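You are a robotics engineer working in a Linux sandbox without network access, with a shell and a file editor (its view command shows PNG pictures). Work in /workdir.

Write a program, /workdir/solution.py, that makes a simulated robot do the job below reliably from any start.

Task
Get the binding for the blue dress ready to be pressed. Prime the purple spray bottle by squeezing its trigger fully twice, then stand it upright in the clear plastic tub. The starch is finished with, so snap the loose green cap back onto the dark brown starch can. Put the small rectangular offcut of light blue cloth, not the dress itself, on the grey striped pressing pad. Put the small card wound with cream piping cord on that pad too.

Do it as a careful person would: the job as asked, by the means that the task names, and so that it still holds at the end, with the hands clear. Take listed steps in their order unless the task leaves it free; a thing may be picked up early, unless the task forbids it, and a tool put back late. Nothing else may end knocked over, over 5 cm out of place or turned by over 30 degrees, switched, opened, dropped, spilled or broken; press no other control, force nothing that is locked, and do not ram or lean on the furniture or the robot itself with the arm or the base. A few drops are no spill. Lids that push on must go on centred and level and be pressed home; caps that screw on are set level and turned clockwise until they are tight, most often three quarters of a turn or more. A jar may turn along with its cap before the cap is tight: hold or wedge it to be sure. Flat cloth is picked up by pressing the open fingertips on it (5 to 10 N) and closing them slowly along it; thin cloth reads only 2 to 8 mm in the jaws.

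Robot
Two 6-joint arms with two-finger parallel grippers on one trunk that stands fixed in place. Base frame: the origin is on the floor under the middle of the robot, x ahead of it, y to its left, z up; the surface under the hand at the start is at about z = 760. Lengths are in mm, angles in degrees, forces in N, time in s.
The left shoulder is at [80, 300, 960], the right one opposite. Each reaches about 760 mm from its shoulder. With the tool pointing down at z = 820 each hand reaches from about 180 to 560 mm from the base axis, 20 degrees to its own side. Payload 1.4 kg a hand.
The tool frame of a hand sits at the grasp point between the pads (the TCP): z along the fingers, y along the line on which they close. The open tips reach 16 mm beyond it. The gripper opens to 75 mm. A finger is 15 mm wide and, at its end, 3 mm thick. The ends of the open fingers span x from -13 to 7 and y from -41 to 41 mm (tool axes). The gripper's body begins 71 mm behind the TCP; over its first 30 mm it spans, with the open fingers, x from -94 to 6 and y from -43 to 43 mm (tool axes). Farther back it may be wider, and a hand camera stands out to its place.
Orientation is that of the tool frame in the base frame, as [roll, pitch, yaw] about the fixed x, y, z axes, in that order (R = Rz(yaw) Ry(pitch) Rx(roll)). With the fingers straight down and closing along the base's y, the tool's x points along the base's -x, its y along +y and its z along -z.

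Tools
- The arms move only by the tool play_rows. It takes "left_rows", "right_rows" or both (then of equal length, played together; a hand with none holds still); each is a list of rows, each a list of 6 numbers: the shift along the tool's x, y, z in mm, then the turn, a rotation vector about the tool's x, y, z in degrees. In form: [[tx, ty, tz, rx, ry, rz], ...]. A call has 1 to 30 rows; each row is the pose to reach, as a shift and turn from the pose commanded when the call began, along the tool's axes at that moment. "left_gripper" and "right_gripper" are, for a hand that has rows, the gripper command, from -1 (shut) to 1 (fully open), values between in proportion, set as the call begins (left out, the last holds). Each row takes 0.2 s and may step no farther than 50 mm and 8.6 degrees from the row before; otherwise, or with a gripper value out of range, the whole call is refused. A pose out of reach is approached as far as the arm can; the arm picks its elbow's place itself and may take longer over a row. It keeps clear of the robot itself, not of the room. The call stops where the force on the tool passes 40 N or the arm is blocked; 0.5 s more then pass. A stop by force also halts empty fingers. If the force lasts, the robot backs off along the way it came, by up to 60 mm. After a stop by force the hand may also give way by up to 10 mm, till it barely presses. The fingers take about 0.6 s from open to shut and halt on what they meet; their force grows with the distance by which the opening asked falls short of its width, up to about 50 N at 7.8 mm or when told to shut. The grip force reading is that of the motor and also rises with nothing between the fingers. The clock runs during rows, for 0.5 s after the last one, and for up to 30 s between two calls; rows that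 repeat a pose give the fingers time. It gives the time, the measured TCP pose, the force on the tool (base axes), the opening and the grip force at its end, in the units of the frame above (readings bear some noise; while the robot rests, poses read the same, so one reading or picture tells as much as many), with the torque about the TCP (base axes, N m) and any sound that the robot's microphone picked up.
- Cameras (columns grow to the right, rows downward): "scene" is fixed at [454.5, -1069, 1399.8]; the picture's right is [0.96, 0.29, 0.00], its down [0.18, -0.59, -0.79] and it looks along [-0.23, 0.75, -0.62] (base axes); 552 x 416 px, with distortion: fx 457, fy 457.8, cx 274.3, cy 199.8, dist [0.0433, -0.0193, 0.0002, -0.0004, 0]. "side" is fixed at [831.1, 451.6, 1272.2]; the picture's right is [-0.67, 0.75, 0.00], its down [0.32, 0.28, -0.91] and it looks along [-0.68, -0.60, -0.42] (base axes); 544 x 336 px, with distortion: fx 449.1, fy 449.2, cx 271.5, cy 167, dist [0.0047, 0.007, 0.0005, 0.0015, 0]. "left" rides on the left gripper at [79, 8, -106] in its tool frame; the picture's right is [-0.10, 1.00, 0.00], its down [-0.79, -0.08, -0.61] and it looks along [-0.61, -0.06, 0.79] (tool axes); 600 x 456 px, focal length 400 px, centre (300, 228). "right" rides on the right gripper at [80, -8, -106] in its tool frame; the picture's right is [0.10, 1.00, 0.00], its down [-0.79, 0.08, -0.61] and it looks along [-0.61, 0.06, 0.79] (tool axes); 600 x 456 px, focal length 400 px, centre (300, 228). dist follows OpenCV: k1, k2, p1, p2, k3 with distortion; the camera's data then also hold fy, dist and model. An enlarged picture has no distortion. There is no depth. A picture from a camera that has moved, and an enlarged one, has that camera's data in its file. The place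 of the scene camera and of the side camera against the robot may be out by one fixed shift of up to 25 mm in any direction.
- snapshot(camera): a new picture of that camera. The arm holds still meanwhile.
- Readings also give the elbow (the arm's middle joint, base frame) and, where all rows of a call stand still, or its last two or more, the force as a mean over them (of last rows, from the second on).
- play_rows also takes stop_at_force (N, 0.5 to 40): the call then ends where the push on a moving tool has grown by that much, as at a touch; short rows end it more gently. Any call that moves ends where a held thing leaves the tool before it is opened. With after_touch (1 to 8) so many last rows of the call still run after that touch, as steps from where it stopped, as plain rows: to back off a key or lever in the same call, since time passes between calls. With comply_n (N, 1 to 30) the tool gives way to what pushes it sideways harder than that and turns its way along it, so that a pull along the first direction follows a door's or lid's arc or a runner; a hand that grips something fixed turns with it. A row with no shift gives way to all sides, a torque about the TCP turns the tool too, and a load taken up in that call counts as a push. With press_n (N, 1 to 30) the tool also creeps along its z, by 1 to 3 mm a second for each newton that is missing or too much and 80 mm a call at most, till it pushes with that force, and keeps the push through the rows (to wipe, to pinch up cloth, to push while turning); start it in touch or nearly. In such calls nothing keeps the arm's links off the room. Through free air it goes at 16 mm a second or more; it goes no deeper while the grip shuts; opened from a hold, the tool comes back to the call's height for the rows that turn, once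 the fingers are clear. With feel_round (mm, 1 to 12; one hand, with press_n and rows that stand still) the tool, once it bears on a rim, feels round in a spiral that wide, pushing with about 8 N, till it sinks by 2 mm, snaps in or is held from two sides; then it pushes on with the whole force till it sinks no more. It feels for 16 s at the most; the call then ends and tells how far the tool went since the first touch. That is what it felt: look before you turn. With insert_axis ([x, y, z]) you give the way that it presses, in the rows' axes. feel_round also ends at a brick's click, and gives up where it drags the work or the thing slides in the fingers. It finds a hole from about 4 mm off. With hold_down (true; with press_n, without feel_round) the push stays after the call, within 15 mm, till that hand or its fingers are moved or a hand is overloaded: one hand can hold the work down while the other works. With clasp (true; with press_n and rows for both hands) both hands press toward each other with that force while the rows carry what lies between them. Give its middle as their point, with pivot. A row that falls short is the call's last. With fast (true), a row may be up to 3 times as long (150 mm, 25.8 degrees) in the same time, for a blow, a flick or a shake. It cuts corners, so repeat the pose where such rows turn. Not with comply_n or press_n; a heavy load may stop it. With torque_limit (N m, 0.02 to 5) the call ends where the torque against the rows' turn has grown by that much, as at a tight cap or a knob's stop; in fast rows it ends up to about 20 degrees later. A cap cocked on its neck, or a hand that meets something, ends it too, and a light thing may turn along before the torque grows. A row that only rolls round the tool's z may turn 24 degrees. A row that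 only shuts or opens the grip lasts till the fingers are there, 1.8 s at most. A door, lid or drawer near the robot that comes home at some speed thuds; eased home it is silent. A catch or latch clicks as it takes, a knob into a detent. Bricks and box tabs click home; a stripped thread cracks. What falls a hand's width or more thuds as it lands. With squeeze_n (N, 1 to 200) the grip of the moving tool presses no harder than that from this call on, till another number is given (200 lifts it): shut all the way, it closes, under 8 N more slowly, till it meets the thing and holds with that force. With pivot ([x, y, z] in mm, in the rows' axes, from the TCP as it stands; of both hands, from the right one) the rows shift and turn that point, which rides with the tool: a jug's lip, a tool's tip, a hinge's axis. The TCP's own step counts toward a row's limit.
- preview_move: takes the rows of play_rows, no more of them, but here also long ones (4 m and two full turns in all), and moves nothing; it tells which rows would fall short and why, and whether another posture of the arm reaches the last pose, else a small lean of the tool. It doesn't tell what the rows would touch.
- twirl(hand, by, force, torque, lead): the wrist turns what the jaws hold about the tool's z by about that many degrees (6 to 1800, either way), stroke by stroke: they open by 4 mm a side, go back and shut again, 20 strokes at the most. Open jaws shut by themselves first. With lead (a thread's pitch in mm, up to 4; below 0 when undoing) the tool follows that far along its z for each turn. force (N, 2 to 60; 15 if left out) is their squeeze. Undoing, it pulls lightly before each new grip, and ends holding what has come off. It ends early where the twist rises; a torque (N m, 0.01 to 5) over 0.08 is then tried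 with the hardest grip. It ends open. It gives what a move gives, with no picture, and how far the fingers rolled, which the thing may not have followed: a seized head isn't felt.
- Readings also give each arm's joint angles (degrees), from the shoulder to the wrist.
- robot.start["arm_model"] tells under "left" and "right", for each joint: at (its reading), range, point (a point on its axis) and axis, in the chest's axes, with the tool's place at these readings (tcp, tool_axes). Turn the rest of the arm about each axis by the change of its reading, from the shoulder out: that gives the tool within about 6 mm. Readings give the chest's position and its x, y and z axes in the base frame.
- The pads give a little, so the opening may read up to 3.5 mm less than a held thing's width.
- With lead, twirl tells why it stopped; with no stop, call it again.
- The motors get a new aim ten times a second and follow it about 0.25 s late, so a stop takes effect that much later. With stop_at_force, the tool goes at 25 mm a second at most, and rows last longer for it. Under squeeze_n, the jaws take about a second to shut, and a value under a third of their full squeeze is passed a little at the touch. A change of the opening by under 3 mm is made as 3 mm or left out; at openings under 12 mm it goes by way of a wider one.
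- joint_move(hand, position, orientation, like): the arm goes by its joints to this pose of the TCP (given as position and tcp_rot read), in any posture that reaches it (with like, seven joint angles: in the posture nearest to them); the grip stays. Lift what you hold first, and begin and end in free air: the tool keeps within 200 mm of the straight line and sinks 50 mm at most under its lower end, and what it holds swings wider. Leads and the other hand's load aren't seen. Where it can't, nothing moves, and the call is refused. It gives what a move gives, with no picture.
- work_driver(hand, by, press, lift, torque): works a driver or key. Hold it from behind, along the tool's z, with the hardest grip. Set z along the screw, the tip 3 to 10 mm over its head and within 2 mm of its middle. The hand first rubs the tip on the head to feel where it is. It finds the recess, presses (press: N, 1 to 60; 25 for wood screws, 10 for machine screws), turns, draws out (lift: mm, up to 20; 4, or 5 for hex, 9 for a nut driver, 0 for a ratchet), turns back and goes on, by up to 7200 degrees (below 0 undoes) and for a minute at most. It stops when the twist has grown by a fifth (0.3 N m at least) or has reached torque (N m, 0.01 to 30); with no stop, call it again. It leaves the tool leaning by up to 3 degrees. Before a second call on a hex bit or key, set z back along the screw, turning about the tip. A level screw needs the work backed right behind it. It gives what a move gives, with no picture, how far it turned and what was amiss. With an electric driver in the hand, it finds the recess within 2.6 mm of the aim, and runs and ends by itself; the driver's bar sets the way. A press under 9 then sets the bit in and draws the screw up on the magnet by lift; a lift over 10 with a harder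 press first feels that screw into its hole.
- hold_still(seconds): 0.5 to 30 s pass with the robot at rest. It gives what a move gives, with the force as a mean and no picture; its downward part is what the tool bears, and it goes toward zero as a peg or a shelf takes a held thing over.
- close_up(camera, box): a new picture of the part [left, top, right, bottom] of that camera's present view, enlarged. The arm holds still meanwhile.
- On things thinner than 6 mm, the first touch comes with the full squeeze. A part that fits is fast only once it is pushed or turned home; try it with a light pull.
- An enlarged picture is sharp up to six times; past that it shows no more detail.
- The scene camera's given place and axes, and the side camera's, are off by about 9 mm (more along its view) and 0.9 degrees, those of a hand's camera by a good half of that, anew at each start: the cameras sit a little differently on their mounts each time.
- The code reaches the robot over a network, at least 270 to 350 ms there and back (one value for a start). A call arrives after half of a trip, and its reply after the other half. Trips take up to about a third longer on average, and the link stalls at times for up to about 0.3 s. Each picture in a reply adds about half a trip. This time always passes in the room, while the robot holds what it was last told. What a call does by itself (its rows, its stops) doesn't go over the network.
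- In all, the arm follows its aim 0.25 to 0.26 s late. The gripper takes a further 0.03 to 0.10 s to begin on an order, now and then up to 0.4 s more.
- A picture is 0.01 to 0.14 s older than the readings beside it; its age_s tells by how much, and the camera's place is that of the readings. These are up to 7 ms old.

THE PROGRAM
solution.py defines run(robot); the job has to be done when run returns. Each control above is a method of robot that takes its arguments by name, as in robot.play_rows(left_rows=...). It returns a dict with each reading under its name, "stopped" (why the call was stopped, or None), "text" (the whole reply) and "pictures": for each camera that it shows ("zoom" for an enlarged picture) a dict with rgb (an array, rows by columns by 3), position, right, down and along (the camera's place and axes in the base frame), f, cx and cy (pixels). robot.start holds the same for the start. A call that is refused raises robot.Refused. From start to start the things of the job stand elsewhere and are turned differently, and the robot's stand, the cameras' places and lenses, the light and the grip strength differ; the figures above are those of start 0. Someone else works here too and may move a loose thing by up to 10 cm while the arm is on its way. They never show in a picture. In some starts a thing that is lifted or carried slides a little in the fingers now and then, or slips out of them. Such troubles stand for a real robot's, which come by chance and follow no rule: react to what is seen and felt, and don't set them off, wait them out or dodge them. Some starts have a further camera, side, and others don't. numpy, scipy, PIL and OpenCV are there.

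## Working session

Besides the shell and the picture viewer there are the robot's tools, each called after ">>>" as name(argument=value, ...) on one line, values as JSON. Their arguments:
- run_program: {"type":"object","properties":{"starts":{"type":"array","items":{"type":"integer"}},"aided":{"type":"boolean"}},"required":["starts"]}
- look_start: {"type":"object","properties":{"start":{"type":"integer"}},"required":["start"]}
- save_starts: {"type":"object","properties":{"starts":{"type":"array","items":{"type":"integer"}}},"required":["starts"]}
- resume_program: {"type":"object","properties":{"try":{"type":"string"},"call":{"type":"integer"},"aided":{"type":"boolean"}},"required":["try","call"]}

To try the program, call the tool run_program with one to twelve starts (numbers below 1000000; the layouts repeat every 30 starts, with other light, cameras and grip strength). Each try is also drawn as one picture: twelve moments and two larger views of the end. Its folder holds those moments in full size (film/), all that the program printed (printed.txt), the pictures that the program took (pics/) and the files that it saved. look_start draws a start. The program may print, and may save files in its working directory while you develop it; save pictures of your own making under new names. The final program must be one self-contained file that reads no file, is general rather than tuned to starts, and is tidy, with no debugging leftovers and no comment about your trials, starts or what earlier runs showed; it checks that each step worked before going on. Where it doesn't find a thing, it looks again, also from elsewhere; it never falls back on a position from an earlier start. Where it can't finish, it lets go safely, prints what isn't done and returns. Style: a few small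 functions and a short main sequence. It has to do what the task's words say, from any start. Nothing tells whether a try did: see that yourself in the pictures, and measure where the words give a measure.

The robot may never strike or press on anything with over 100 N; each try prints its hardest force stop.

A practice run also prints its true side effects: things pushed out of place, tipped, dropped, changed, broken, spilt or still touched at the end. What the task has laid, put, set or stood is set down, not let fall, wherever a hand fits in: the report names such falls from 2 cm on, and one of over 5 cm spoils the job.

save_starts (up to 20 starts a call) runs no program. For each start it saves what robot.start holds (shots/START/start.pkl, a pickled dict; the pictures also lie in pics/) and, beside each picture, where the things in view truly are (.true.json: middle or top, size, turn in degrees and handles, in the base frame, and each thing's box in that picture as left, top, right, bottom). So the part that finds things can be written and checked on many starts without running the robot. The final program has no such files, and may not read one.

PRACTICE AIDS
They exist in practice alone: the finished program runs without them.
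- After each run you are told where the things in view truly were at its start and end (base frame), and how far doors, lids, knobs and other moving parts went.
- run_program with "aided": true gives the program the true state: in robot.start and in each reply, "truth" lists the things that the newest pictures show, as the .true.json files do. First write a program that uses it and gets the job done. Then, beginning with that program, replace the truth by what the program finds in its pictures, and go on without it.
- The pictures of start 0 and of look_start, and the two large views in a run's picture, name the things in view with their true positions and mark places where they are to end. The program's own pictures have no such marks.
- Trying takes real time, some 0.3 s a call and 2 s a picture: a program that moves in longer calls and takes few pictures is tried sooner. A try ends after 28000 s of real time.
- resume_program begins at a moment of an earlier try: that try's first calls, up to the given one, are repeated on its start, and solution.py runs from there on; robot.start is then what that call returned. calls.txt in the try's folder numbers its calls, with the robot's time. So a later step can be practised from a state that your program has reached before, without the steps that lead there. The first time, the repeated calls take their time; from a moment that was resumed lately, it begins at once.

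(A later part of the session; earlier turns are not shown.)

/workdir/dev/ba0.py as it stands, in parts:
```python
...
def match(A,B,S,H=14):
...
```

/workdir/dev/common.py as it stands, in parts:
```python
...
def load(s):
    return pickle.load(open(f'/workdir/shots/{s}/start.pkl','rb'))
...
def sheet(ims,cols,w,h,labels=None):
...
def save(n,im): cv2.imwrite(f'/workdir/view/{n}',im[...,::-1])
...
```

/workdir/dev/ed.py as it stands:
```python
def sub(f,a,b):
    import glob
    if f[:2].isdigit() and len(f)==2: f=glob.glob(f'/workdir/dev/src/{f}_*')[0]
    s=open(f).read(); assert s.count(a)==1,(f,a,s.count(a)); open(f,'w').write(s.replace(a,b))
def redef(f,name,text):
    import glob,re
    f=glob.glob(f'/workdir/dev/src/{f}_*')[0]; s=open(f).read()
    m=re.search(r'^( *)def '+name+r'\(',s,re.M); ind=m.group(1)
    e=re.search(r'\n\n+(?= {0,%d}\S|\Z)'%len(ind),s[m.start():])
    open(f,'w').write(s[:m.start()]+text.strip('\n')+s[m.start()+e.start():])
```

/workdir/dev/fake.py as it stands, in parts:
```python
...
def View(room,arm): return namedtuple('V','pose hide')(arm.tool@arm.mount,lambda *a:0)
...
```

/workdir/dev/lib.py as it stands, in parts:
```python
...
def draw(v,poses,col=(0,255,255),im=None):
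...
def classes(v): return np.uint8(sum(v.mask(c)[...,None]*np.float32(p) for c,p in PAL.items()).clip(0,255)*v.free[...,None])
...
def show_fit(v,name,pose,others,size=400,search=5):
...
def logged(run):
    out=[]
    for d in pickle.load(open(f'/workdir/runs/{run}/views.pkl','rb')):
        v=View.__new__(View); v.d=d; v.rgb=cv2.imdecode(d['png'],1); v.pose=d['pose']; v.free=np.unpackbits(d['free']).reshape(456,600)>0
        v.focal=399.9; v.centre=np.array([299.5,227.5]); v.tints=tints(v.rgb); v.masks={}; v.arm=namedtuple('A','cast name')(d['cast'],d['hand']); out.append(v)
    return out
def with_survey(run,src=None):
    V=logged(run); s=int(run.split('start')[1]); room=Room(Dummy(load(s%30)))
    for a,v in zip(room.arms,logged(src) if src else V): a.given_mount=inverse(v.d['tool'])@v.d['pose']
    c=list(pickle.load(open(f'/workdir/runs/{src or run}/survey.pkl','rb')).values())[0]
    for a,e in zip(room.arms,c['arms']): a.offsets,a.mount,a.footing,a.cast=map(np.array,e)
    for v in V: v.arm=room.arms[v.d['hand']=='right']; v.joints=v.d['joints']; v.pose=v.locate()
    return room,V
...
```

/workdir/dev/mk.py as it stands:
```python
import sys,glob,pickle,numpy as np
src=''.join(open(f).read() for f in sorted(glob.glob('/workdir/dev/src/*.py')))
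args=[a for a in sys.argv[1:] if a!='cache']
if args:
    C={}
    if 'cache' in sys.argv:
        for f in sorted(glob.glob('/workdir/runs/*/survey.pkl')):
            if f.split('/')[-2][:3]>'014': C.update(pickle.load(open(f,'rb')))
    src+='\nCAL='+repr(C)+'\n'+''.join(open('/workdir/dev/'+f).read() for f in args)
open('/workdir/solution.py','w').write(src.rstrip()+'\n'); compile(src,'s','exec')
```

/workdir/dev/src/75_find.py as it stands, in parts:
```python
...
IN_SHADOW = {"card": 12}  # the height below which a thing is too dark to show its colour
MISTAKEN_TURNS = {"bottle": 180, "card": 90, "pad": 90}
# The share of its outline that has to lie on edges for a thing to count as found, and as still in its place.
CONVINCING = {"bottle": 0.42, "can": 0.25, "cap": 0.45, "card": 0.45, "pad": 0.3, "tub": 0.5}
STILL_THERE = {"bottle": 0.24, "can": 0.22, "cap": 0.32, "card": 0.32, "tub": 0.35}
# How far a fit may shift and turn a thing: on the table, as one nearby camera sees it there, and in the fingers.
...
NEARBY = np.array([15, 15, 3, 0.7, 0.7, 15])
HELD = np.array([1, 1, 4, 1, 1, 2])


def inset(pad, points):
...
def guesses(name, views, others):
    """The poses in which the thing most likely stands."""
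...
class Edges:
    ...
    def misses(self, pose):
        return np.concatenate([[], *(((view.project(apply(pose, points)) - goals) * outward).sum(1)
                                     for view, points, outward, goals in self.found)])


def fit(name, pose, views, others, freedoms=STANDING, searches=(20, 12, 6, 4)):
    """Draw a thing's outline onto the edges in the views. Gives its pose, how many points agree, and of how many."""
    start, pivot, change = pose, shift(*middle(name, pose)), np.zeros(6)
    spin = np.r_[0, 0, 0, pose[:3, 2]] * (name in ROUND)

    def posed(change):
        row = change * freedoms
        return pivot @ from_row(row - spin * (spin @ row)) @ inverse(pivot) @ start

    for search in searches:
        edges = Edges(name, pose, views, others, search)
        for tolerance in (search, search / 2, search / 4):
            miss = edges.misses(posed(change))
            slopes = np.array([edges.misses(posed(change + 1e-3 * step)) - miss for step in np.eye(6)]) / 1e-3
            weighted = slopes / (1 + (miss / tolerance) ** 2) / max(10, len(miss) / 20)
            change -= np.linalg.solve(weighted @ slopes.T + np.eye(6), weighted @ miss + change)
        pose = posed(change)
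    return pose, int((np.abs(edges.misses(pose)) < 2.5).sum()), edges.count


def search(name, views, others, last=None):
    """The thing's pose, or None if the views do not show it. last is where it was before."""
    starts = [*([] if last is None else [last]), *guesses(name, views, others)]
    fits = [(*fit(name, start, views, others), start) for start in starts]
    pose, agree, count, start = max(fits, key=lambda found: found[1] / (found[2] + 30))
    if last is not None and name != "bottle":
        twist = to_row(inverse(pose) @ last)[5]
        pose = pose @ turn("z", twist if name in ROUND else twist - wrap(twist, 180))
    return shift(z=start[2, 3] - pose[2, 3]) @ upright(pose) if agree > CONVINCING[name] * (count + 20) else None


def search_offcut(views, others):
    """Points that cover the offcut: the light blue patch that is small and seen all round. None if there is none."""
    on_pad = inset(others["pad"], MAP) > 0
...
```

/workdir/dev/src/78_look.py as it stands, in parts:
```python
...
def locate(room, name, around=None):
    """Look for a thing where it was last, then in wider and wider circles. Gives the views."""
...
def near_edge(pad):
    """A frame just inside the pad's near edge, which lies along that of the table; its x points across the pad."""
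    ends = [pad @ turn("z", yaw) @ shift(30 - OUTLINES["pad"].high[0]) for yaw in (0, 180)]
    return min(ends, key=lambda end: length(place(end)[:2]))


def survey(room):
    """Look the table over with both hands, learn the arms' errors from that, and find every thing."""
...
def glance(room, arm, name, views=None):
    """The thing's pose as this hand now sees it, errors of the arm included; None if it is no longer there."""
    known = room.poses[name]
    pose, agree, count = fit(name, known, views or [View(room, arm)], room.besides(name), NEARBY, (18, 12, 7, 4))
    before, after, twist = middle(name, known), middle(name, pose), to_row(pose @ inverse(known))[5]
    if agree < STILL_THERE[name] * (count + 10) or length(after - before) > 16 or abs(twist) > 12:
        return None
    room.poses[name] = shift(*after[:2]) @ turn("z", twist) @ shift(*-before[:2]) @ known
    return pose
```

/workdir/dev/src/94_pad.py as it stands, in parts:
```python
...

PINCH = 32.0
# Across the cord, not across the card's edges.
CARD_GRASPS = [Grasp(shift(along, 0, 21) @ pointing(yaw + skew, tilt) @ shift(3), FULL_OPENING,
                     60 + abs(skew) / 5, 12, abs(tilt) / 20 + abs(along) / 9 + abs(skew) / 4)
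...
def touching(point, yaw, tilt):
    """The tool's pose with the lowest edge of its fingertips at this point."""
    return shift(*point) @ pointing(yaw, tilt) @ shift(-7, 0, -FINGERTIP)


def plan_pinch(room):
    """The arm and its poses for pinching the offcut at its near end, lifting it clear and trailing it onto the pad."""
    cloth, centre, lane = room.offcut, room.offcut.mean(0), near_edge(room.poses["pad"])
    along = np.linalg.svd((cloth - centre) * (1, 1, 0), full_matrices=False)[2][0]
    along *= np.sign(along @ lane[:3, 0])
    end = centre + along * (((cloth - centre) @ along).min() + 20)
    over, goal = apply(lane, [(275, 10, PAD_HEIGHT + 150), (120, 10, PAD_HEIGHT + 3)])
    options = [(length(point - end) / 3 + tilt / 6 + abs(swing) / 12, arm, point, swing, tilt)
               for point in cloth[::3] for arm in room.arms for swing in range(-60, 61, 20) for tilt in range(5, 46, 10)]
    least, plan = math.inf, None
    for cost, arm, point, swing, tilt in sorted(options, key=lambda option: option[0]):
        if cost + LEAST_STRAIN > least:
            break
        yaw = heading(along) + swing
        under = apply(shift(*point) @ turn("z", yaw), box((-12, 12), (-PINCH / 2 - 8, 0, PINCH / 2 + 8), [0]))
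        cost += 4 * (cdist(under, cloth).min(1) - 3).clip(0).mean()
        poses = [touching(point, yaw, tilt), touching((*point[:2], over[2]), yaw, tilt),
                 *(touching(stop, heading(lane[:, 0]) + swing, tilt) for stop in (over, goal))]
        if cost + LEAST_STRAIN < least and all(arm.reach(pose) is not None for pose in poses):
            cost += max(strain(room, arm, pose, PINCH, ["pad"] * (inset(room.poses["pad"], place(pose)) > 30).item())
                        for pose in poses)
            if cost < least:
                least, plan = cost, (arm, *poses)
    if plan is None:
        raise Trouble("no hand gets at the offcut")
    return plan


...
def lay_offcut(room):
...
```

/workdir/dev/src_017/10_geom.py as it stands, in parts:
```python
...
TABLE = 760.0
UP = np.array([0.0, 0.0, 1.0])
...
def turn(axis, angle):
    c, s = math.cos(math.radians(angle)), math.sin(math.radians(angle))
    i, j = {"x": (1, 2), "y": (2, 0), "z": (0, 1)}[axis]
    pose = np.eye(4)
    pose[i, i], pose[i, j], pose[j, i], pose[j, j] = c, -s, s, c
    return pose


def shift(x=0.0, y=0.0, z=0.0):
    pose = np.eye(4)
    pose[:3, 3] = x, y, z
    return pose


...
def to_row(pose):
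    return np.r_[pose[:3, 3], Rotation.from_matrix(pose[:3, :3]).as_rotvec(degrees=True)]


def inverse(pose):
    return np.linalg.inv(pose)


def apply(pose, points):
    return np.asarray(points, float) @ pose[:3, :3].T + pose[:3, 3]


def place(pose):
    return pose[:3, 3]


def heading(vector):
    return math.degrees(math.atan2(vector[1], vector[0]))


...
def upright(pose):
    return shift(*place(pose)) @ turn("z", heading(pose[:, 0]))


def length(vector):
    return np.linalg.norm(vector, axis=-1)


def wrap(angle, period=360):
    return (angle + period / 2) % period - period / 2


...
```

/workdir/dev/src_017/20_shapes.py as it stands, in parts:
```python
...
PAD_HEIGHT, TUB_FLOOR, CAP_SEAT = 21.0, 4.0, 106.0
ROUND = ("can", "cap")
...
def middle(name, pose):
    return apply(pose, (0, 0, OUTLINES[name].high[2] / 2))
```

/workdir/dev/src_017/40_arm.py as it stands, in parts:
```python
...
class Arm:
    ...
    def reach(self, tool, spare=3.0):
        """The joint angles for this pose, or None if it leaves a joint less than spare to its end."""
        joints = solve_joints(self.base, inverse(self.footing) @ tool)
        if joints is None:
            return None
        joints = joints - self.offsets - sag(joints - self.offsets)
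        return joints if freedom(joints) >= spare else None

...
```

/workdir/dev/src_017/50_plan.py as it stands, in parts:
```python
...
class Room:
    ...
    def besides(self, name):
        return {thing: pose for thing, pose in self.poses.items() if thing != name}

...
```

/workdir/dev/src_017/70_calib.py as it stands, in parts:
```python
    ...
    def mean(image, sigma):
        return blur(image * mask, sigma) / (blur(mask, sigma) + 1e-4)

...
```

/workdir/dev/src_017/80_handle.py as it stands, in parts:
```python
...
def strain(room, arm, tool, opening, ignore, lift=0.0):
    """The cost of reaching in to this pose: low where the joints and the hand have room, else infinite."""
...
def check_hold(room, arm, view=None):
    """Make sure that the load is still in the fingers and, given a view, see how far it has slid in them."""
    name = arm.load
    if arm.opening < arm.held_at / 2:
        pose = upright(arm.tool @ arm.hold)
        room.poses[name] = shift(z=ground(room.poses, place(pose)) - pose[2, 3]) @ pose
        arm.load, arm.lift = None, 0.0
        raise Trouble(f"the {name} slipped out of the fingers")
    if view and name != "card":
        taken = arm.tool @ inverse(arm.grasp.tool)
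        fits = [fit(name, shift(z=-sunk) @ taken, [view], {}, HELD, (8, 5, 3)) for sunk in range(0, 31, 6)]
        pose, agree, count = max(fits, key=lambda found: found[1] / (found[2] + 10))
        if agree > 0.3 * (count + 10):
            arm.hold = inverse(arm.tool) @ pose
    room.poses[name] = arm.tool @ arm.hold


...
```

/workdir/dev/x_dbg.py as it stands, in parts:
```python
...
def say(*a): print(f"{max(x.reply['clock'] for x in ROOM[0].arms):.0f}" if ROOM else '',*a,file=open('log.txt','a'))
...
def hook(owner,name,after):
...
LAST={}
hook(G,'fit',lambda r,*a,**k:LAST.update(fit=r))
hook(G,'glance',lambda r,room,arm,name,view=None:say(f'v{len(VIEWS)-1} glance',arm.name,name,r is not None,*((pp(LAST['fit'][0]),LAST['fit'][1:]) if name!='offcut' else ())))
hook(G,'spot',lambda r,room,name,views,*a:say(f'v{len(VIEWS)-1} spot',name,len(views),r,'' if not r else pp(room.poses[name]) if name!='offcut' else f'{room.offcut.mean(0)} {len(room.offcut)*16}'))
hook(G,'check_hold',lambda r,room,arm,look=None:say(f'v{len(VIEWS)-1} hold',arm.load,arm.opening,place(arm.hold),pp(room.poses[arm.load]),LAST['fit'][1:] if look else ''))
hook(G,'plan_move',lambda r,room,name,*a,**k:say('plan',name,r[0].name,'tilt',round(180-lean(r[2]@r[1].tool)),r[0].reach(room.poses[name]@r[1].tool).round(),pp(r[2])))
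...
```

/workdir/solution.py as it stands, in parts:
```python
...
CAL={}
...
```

View /workdir/view/s.png

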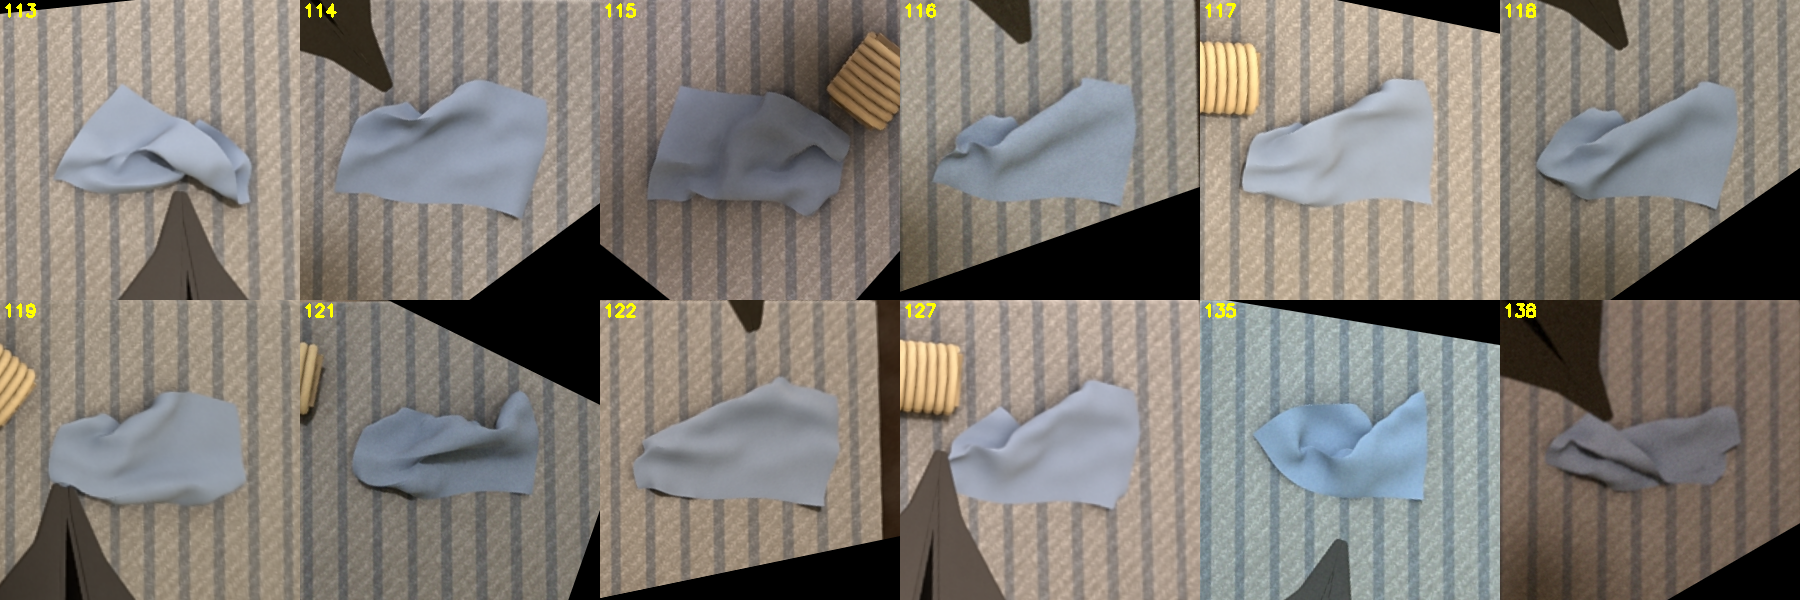

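```bash
cd /workdir/dev; cp -r src src_019; cat > p1.py <<'EOF'
from lib import *
room,V=with_survey('019_start113'); d=V[45].d; room.poses=d['poses']; room.offcut=d['offcut']; room.floor=TABLE
print(room.offcut.mean(0),len(room.offcut)*16,room.offcut.min(0),room.offcut.max(0)); 
for k,p in room.poses.items(): print(k,place(p),heading(p[:,0]))
arm=room.arms[1]; lane=near_edge(room.poses['pad'])
over, goal = apply(lane, [(275, 10, PAD_HEIGHT + 150), (120, 10, PAD_HEIGHT + 3)])
for pt in ([503,-112,760],[540,-112,760]):
  for tilt in range(5,46,10):
    poses=[touching(pt,9,tilt),touching((*pt[:2],over[2]),9,tilt),touching(over,1,tilt),touching(goal,1,tilt)]
    print(tilt,[round(strain(room,arm,p,32,['pad']*(k>1)),1) for k,p in enumerate(poses)],[arm.reach(p) is not None for p in poses])
EOF
python p1.py; cat > g7.py <<'EOF'
from lib import *
import re,sys,os
np.set_printoptions(precision=1)
R={}
for run in sys.argv[1:]:
  for d in sorted(glob.glob(f'/workdir/runs/{run}_*')):
    L=[re.match(r'\d+ v(\d+) glance \w+ (\w+) (\w+)',l) or l for l in open(d+'/log.txt')]; V=logged(os.path.basename(d))
    for p,a,b in zip(['']+L,L,L[1:]):
        if isinstance(p,str) and not isinstance(a,str) and not isinstance(b,str) and a[2]==b[2] and a[3]=='True':
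            name=a[2]; v=V[int(b[1])]; P=v.d['poses']; known=P[name]; others={k:x for k,x in P.items() if k!=name}; row=[]
            for fr,se in ((NEARBY,(18,12,7,4)),(np.array([4,4,3,.5,.5,3]),(8,5,4)),(np.array([2,2,3,.3,.3,1.5]),(7,5,4))):
                pose,ag,c=fit(name,known,[v],others,fr,se); row+=[length((middle(name,pose)-middle(name,known))[:2]),abs(to_row(pose@inverse(known))[5]),100*ag/(c+10)]
            R.setdefault(name,[]).append(row)
            if max(row[0::3])>3.5 or min(row[2::3])<36: print(d[-3:],b[1],name,np.array(row))
for k,r in R.items(): print(k,len(r),np.median(r,0))
EOF
python g7.py 015 017 019
```

```text
[560.28 -96.4  760.  ] 18240 [ 468. -156.  760.] [644. -36. 760.]
bottle [356.58 230.12 763.47] 0.7590289436283504
can [362.81  25.65 760.  ] 2.5061740105350785e-06
cap [363.55  26.85 864.7 ] -29.991408057151713
card [ 438.22 -108.86  760.  ] 13.463706788134248
pad [ 465.31 -341.46  760.  ] 90.85293973452217
tub [354.75 234.38 760.  ] 0.08655177123368499
5 [np.float64(12.9), inf, inf, np.float64(7.4)] [True, False, False, True]
15 [9.0, inf, inf, 7.4] [True, True, True, True]
25 [10.4, np.float64(8.0), np.float64(7.7), 7.4] [True, True, True, True]
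35 [16.9, 7.4, 7.4, 7.4] [True, True, True, True]
45 [inf, 7.4, 7.4, 7.4] [True, True, True, True]
5 [inf, inf, inf, np.float64(7.4)] [False, False, False, True]
15 [np.float64(8.8), inf, inf, 7.4] [True, False, True, True]
25 [8.9, np.float64(10.3), np.float64(7.7), 7.4] [True, True, True, True]
35 [10.0, 7.4, 7.4, 7.4] [True, True, True, True]
45 [20.1, 7.4, 7.4, 7.4] [True, True, True, True]
t65 18 bottle [ 7.4  0.1 62.9  7.4  0.3 59.5  6.9  0.1 50. ]
t67 91 cap [ 3.8  0.  56.5  2.9  0.  58.1  1.4  0.  50. ]
101 19 bottle [ 3.6  0.7 73.7  3.5  0.7 72.4  3.4  0.6 73.1]
103 19 bottle [ 3.7  0.5 76.8  3.7  0.5 77.5  3.6  0.5 77. ]
103 28 bottle [ 0.5  0.5 28.7  0.9  0.2 28.7  0.7  0.1 27.8]
103 32 bottle [ 1.3  0.1 30.6  0.8  0.1 28.5  0.5  0.  26.2]
104 45 card [ 5.3  0.6 54.1  0.7  0.2 68.2  0.4  0.1 66.7]
110 19 bottle [ 4.8  0.1 68.9  4.8  0.1 69.6  4.8  0.2 69.6]
111 50 card [ 8.4  1.6 66.4  0.9  1.1 38.3  1.   0.4 20.2]
112 19 bottle [ 3.9  0.6 73.6  3.9  0.5 72.8  3.8  0.4 73.5]
t90 45 card [ 4.7  1.3 11.7  4.4  1.1 13.5  1.9  0.1 10.9]
114 28 bottle [ 4.5  0.4 68.4  4.2  0.4 68.8  3.3  0.3 68.4]
115 15 bottle [ 4.6  0.8 60.3  4.4  0.8 59.9  3.8  0.7 60.4]
115 19 bottle [ 4.6  0.4 78.5  4.5  0.4 78.2  4.   0.3 77.3]
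115 50 card [ 3.6  0.9 72.6  0.7  0.4 71.4  0.4  0.1 71.9]
116 50 card [10.5  9.7 44.4  0.8  0.3 49.4  0.7  0.2 48.1]
119 19 bottle [ 4.3  0.5 73.2  4.2  0.4 73.5  4.1  0.2 74.5]
135 45 card [10.7  7.5 43.   0.3  0.1 52.8  0.3  0.1 59.7]
bottle 95 [ 1.3  0.2 65.4  1.2  0.2 65.4  1.   0.2 65.9]
cap 52 [ 0.8  0.  74.   0.7  0.  73.5  0.5  0.  73.4]
card 39 [ 1.3  0.7 65.1  0.8  0.4 66.7  0.6  0.1 66.7]
```

```bash
cd /workdir/dev; cat > p2.py <<'EOF'
from lib import *
import sys,os
np.set_printoptions(precision=0)
for d in sorted(sum((glob.glob(f'/workdir/runs/{r}_*') for r in sys.argv[1:]),[])):
    if not os.path.exists(d+'/survey.pkl'): continue
    room,V=with_survey(os.path.basename(d)); P=V[14].d['poses']; others={k:P[k] for k in ('bottle','can','cap','card')}
    o=[]
    for g in guesses('pad',V[:14],others):
        p,a,c=fit('pad',g,V[:14],others); o.append(f"{wrap(heading(p[:,0])+45,180)-45:.0f}:{a}/{c}={a/(c+30):.2f}")
    print(d[-3:],*o)
EOF
export OMP_NUM_THREADS=1; python p2.py 017 > /tmp/a.txt & python p2.py 019 > /tmp/b.txt; wait; cat /tmp/a.txt /tmp/b.txt; python - <<'EOF'
import sys; sys.path.insert(0,'/workdir/dev')
from lib import *
room,V=with_survey('019_start113'); P=V[14].d['poses']
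ims=[]
for k in (1,8,9,10,11,12): ims.append(draw(V[k],{'pad':P['pad']}))
for k in (1,8,9,10,11,12): ims.append(classes(V[k]))
save('s.png',sheet(ims,6,300,228,['']*12))
EOF
```

```text
101 -0:542/721=0.72 -89:233/728=0.31 -0:544/719=0.73 -90:235/656=0.34 -0:543/720=0.72 -90:238/724=0.32
103 -0:585/733=0.77 -89:198/708=0.27 -0:585/733=0.77 -89:197/706=0.27 -90:395/690=0.55 -0:585/733=0.77
104 -0:510/697=0.70 -89:199/751=0.25 -0:504/698=0.69 -89:205/749=0.26 -0:512/693=0.71 -90:234/698=0.32
106 -1:456/659=0.66 -90:200/727=0.26 -1:459/659=0.67 -90:199/718=0.27 -1:464/655=0.68 -91:216/620=0.33
107 1:494/656=0.72 -89:181/658=0.26 1:493/656=0.72 -89:181/658=0.26 -89:365/591=0.59 1:492/655=0.72
109 0:295/430=0.64 -89:256/456=0.53 1:301/431=0.65 -88:137/562=0.23 -89:256/455=0.53 0:292/430=0.63
110 1:483/741=0.63 -89:237/702=0.32 1:481/741=0.62 -89:233/698=0.32 1:483/743=0.62 -89:233/707=0.32
111 0:313/451=0.65 -89:133/536=0.23 0:311/450=0.65 -89:127/561=0.21 -89:235/476=0.46 0:312/451=0.65
112 -0:335/570=0.56 -89:178/636=0.27 -0:338/571=0.56 -90:166/530=0.30 -0:333/570=0.56 -89:176/637=0.26
t90 -45:242/328=0.68 -135:106/375=0.26 45:245/336=0.67 -45:240/328=0.67 -135:122/391=0.29 -45:243/329=0.68
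t98 -1:367/470=0.73 -90:144/531=0.26 0:235/485=0.46 -90:158/537=0.28 -1:365/470=0.73 -90:137/520=0.25
113 0:279/424=0.61 -87:182/396=0.43 1:260/428=0.57 -88:148/490=0.28 1:191/457=0.39 -89:268/390=0.64
114 -0:501/621=0.77 -90:208/707=0.28 -0:224/669=0.32 -90:207/707=0.28 -90:323/533=0.57 -0:499/620=0.77
115 1:268/411=0.61 -89:134/519=0.24 1:267/411=0.61 -88:132/516=0.24 1:274/410=0.62 -90:116/439=0.25
116 1:445/698=0.61 -88:237/799=0.29 1:440/698=0.60 -88:245/809=0.29 1:436/696=0.60 -89:239/694=0.33
117 -0:449/687=0.63 -89:195/734=0.26 -0:243/728=0.32 -90:219/735=0.29 -1:406/681=0.57 -91:226/691=0.31
118 -0:469/589=0.76 -89:203/664=0.29 -0:469/589=0.76 -89:203/665=0.29 -90:283/496=0.54 -0:469/589=0.76
119 -0:361/456=0.74 -89:129/511=0.24 0:207/466=0.42 -89:171/537=0.30 -0:361/456=0.74 -89:128/508=0.24
121 0:348/562=0.59 -88:160/666=0.23 0:270/616=0.42 -88:157/665=0.23 0:362/568=0.61 -89:193/672=0.27
122 1:443/720=0.59 -89:227/753=0.29 0:352/719=0.47 -88:225/747=0.29 1:429/721=0.57 -89:226/750=0.29
127 1:300/462=0.61 -88:102/526=0.18 1:325/464=0.66 -89:140/554=0.24 1:301/462=0.61 -90:87/463=0.18
135 -0:437/608=0.68 -90:207/636=0.31 -0:418/611=0.65 -90:206/637=0.31 -0:440/608=0.69 -90:191/551=0.33
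138 -0:447/652=0.66 -93:130/701=0.18 -0:452/655=0.66 -90:191/713=0.26 -90:332/574=0.55 -0:449/653=0.66
```

View /workdir/view/s.png

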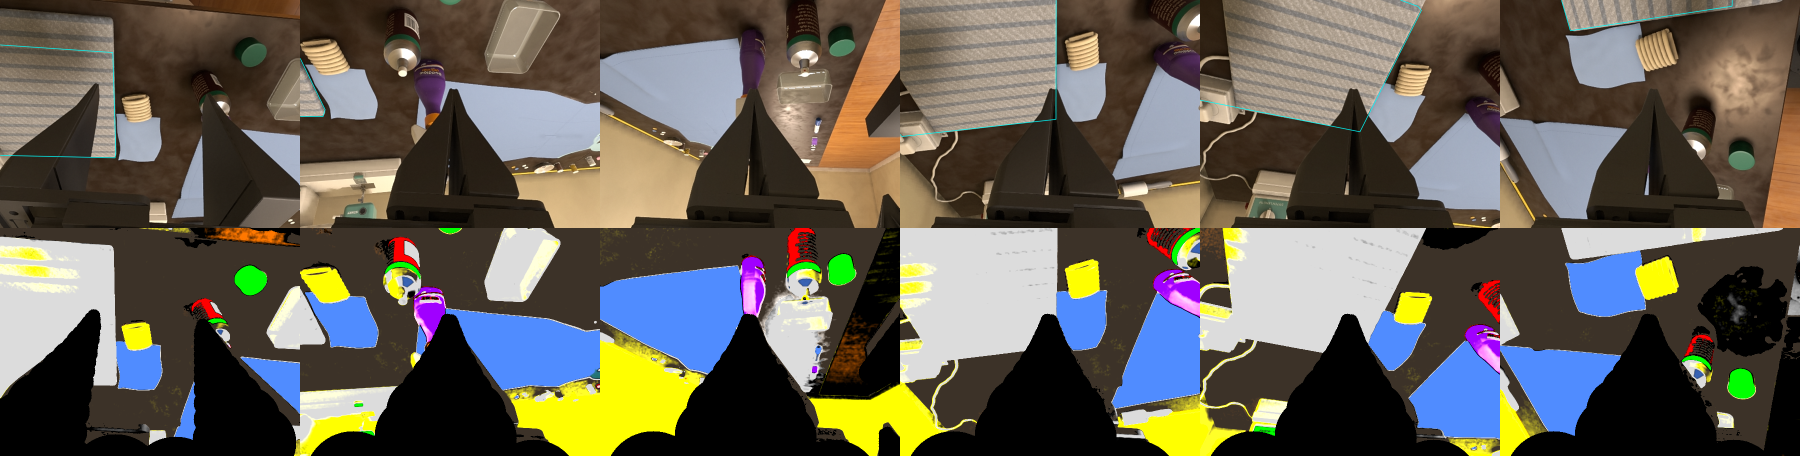

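```bash
cd /workdir/dev; cat > /tmp/e1.py <<'EOF'
import sys; sys.path.insert(0,'/workdir/dev')
from ed import *
sub('75','{"bottle": 180, "card": 90, "pad": 90}','{"bottle": 180, "card": 90}')
sub('75','{"bottle": 0.24, "can": 0.22, "cap": 0.32, "card": 0.32, "tub": 0.35}','{"bottle": 0.23, "can": 0.21, "cap": 0.3, "card": 0.3, "tub": 0.33}')
sub('75','HELD = np.array([1, 1, 4, 1, 1, 2])\n','HELD = np.array([1, 1, 4, 1, 1, 2])\nFit = namedtuple("Fit", "pose share")\n')
sub('75','Gives its pose, how many points agree, and of how many.','Gives its pose and the share of the outline that agrees.')
sub('75','''    return pose, int((np.abs(edges.misses(pose)) < 2.5).sum()), edges.count
''','''    return Fit(pose, (np.abs(edges.misses(pose)) < 2.5).sum() / (edges.count + 20))


def best(fits):
    """The fit that agrees best; of two that are nearly as good, the earlier one."""
    return max(enumerate(fits), key=lambda item: item[1].share * 0.96 ** item[0])[1]
''')
redef('75','search','''
def search(name, views, others, last=None):
    """The thing's pose, or None if the views do not show it. last is where it was before."""
    def fit_level(start):
        pose, share = fit(name, start, views, others)
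        return Fit(shift(z=start[2, 3] - pose[2, 3]) @ upright(pose), share)

    pose, share = best(map(fit_level, [*([] if last is None else [last]), *guesses(name, views, others)]))
    if last is not None and name != "bottle":
        twist = to_row(inverse(pose) @ last)[5]
        pose = pose @ turn("z", twist if name in ROUND else twist - wrap(twist, 180))
    return pose if share > CONVINCING[name] else None
''')
sub('78','''    known = room.poses[name]
    pose, agree, count = fit(name, known, views or [View(room, arm)], room.besides(name), NEARBY, (18, 12, 7, 4))
''','''    known, views = room.poses[name], views or [View(room, arm)]
    pose, share = best(fit(name, known, views, room.besides(name), NEARBY, searches)
                       for searches in ((7, 5, 4), (18, 12, 7, 4)))
''')
sub('78','agree < STILL_THERE[name] * (count + 10)','share < STILL_THERE[name]')
sub('80','''        fits = [fit(name, shift(z=-sunk) @ taken, [view], {}, HELD, (8, 5, 3)) for sunk in range(0, 31, 6)]
        pose, agree, count = max(fits, key=lambda found: found[1] / (found[2] + 10))
        if agree > 0.3 * (count + 10):''','''        pose, share = best(fit(name, shift(z=-sunk) @ taken, [view], {}, HELD, (8, 5, 3)) for sunk in range(0, 31, 6))
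        if share > 0.27:''')
sub('94','''        poses = [touching(point, yaw, tilt), touching((*point[:2], over[2]), yaw, tilt),
                 *(touching(stop, heading(lane[:, 0]) + swing, tilt) for stop in (over, goal))]''',
'''        poses = [touching(point, yaw, tilt), touching((*point[:2], trail[0, 2]), yaw, 40),
                 *(touching(stop, heading(lane[:, 0]) + swing, 35) for stop in trail)]''')
sub('94','''    over, goal = apply(lane, [(275, 10, PAD_HEIGHT + 150), (120, 10, PAD_HEIGHT + 3)])''','''    trail = apply(lane, TRAIL) + PAD_HEIGHT * UP''')
sub('94','.min() + 20)','.min() + EDGE)')
sub('94','PINCH = 32.0','PINCH = 32.0\nEDGE=20\nTRAIL = [(275, 10, 150), (135, 10, 45), (120, 10, 3)]  # the fingertips\' way down onto the pad, from its near edge')
x='/workdir/dev/x_dbg.py'
sub(x,"hook(G,'fit',","hook(G,'best',")
sub(x,"LAST['fit'][1:]) if name","round(LAST['fit'][1],2)) if name")
sub(x,"LAST['fit'][1:] if look","round(LAST['fit'][1],2) if look")
sub(x,"say(f'v{len(VIEWS)-1} spot',name,len(views),r,","say(f'v{len(VIEWS)-1} spot',name,len(views),r,round(LAST['fit'][1],2),")
EOF
python /tmp/e1.py; cat > g7.py <<'EOF'
from lib import *
import re,sys,os
np.set_printoptions(precision=1)
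R={}
for run in sys.argv[1:]:
  for d in sorted(glob.glob(f'/workdir/runs/{run}_*')):
    L=[re.match(r'\d+ v(\d+) glance \w+ (\w+) (\w+)',l) or l for l in open(d+'/log.txt')]; V=logged(os.path.basename(d))
    for p,a,b in zip(['']+L,L,L[1:]):
        if isinstance(p,str) and not isinstance(a,str) and not isinstance(b,str) and a[2]==b[2]=='card' and a[3]=='True':
            name=a[2]; v=V[int(b[1])]; P=v.d['poses']; known=P[name]; others={k:x for k,x in P.items() if k!=name}; row=[]
            for fr,se in ((NEARBY,(18,12,7,4)),(NEARBY,(7,5,4))):
                pose,s=fit(name,known,[v],others,fr,se); row+=[length((middle(name,pose)-middle(name,known))[:2]),abs(to_row(pose@inverse(known))[5]),100*s]
            if max(row[0::3])>3 or min(row[2::3])<36: print(d[-3:],b[1],name,np.array(row))
EOF
python g7.py 015 017 019;  python - <<'EOF'
import sys; sys.path.insert(0,'/workdir/dev')
from lib import *
ims=[]
for r,k in (('017_start111',49),('017_start111',50),('019_start135',44),('019_start135',45)):
    V=logged(r); v=V[k]; P=V[k+1].d['poses'] if V[k+1].d['load'] is None else v.d['poses']; o={n:p for n,p in P.items() if n!='card'}
    p=best(fit('card',P['card'],[v],o,NEARBY,s) for s in ((7,5,4),(18,12,7,4))).pose
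    ims.append(show_fit(v,'card',p,o)[0])
save('s.png',sheet(ims,4,400,400,['']*4))
EOF
```

```text
t65 81 card [ 1.8  1.  53.1  4.   1.1 57.3]
104 45 card [ 5.3  0.6 46.5  1.1  0.2 59.2]
111 50 card [ 8.4  1.6 60.7  2.2  2.1 18.9]
t90 45 card [ 4.7  1.3 10.7  4.5  1.  10.6]
115 50 card [ 3.6  0.9 62.5  1.8  1.2 63. ]
116 50 card [10.5  9.7 38.4  0.9  0.4 41.6]
135 45 card [10.7  7.5 38.2  0.3  0.4 57.3]
```

View /workdir/view/s.png

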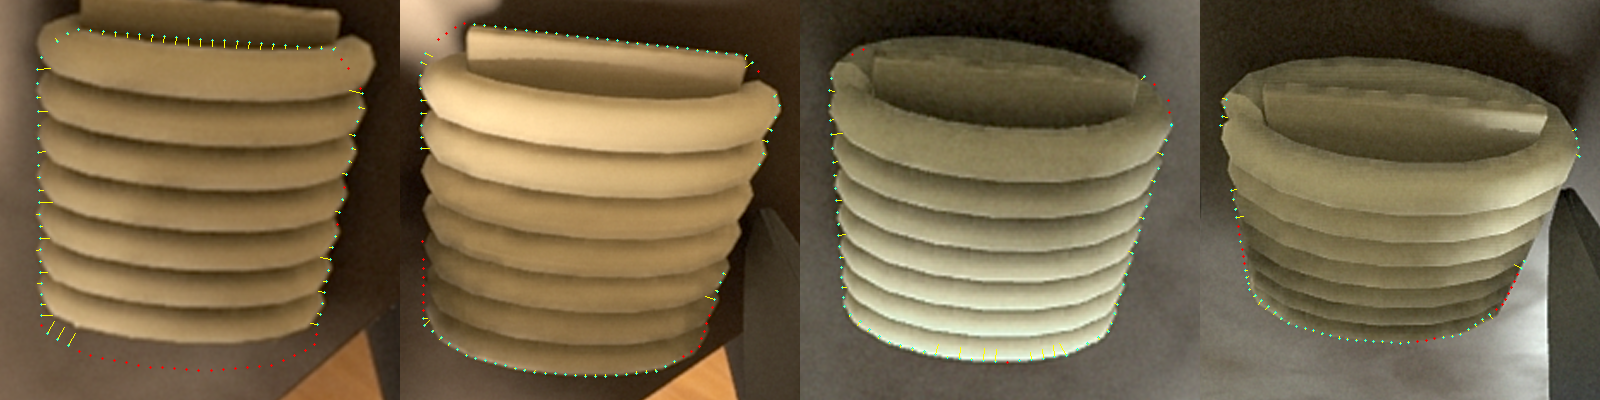

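```bash
cd /workdir/dev; cat > x_t.py <<'EOF'
def trial(room):
    global PINCH,EDGE,TRAIL
    k=sorted(CAL).index(round(float(room.robot.start['pictures']['scene']['position'][0]),1))
    PINCH,EDGE,TRAIL=VAR[k%len(VAR)]; print('variant',k%len(VAR))
    lay_offcut(room); locate(room,'offcut'); View(room,room.arms[1])
VAR=[(32,20,[(275,10,150),(135,10,45),(120,10,3)]),(26,14,[(275,10,160),(130,10,50),(125,10,3)]),(26,26,[(275,10,145),(130,10,40),(120,10,3)])]
EOF
python - <<'EOF'
import glob,pickle
C={}
for f in sorted(glob.glob('/workdir/runs/*/survey.pkl')):
    if f.split('/')[-2][:3]>'014':
        for k in pickle.load(open(f,'rb')): C[k]=f.split('/')[-2].split('start')[1]
K=sorted(C)
for j in range(3): print(j,[C[k] for k in K[j::3]])
EOF
python mk.py cache x_dbg.py x_t.py
```

```text
0 ['115', '78', '69', '104', '61', '127', '72', '64', '106', '63', '62', '101']
1 ['111', '107', '90', '138', '117', '135', '109', '98', '113', '112', '103', '110']
2 ['122', '118', '67', '66', '70', '114', '87', '121', '119', '116', '65']
```

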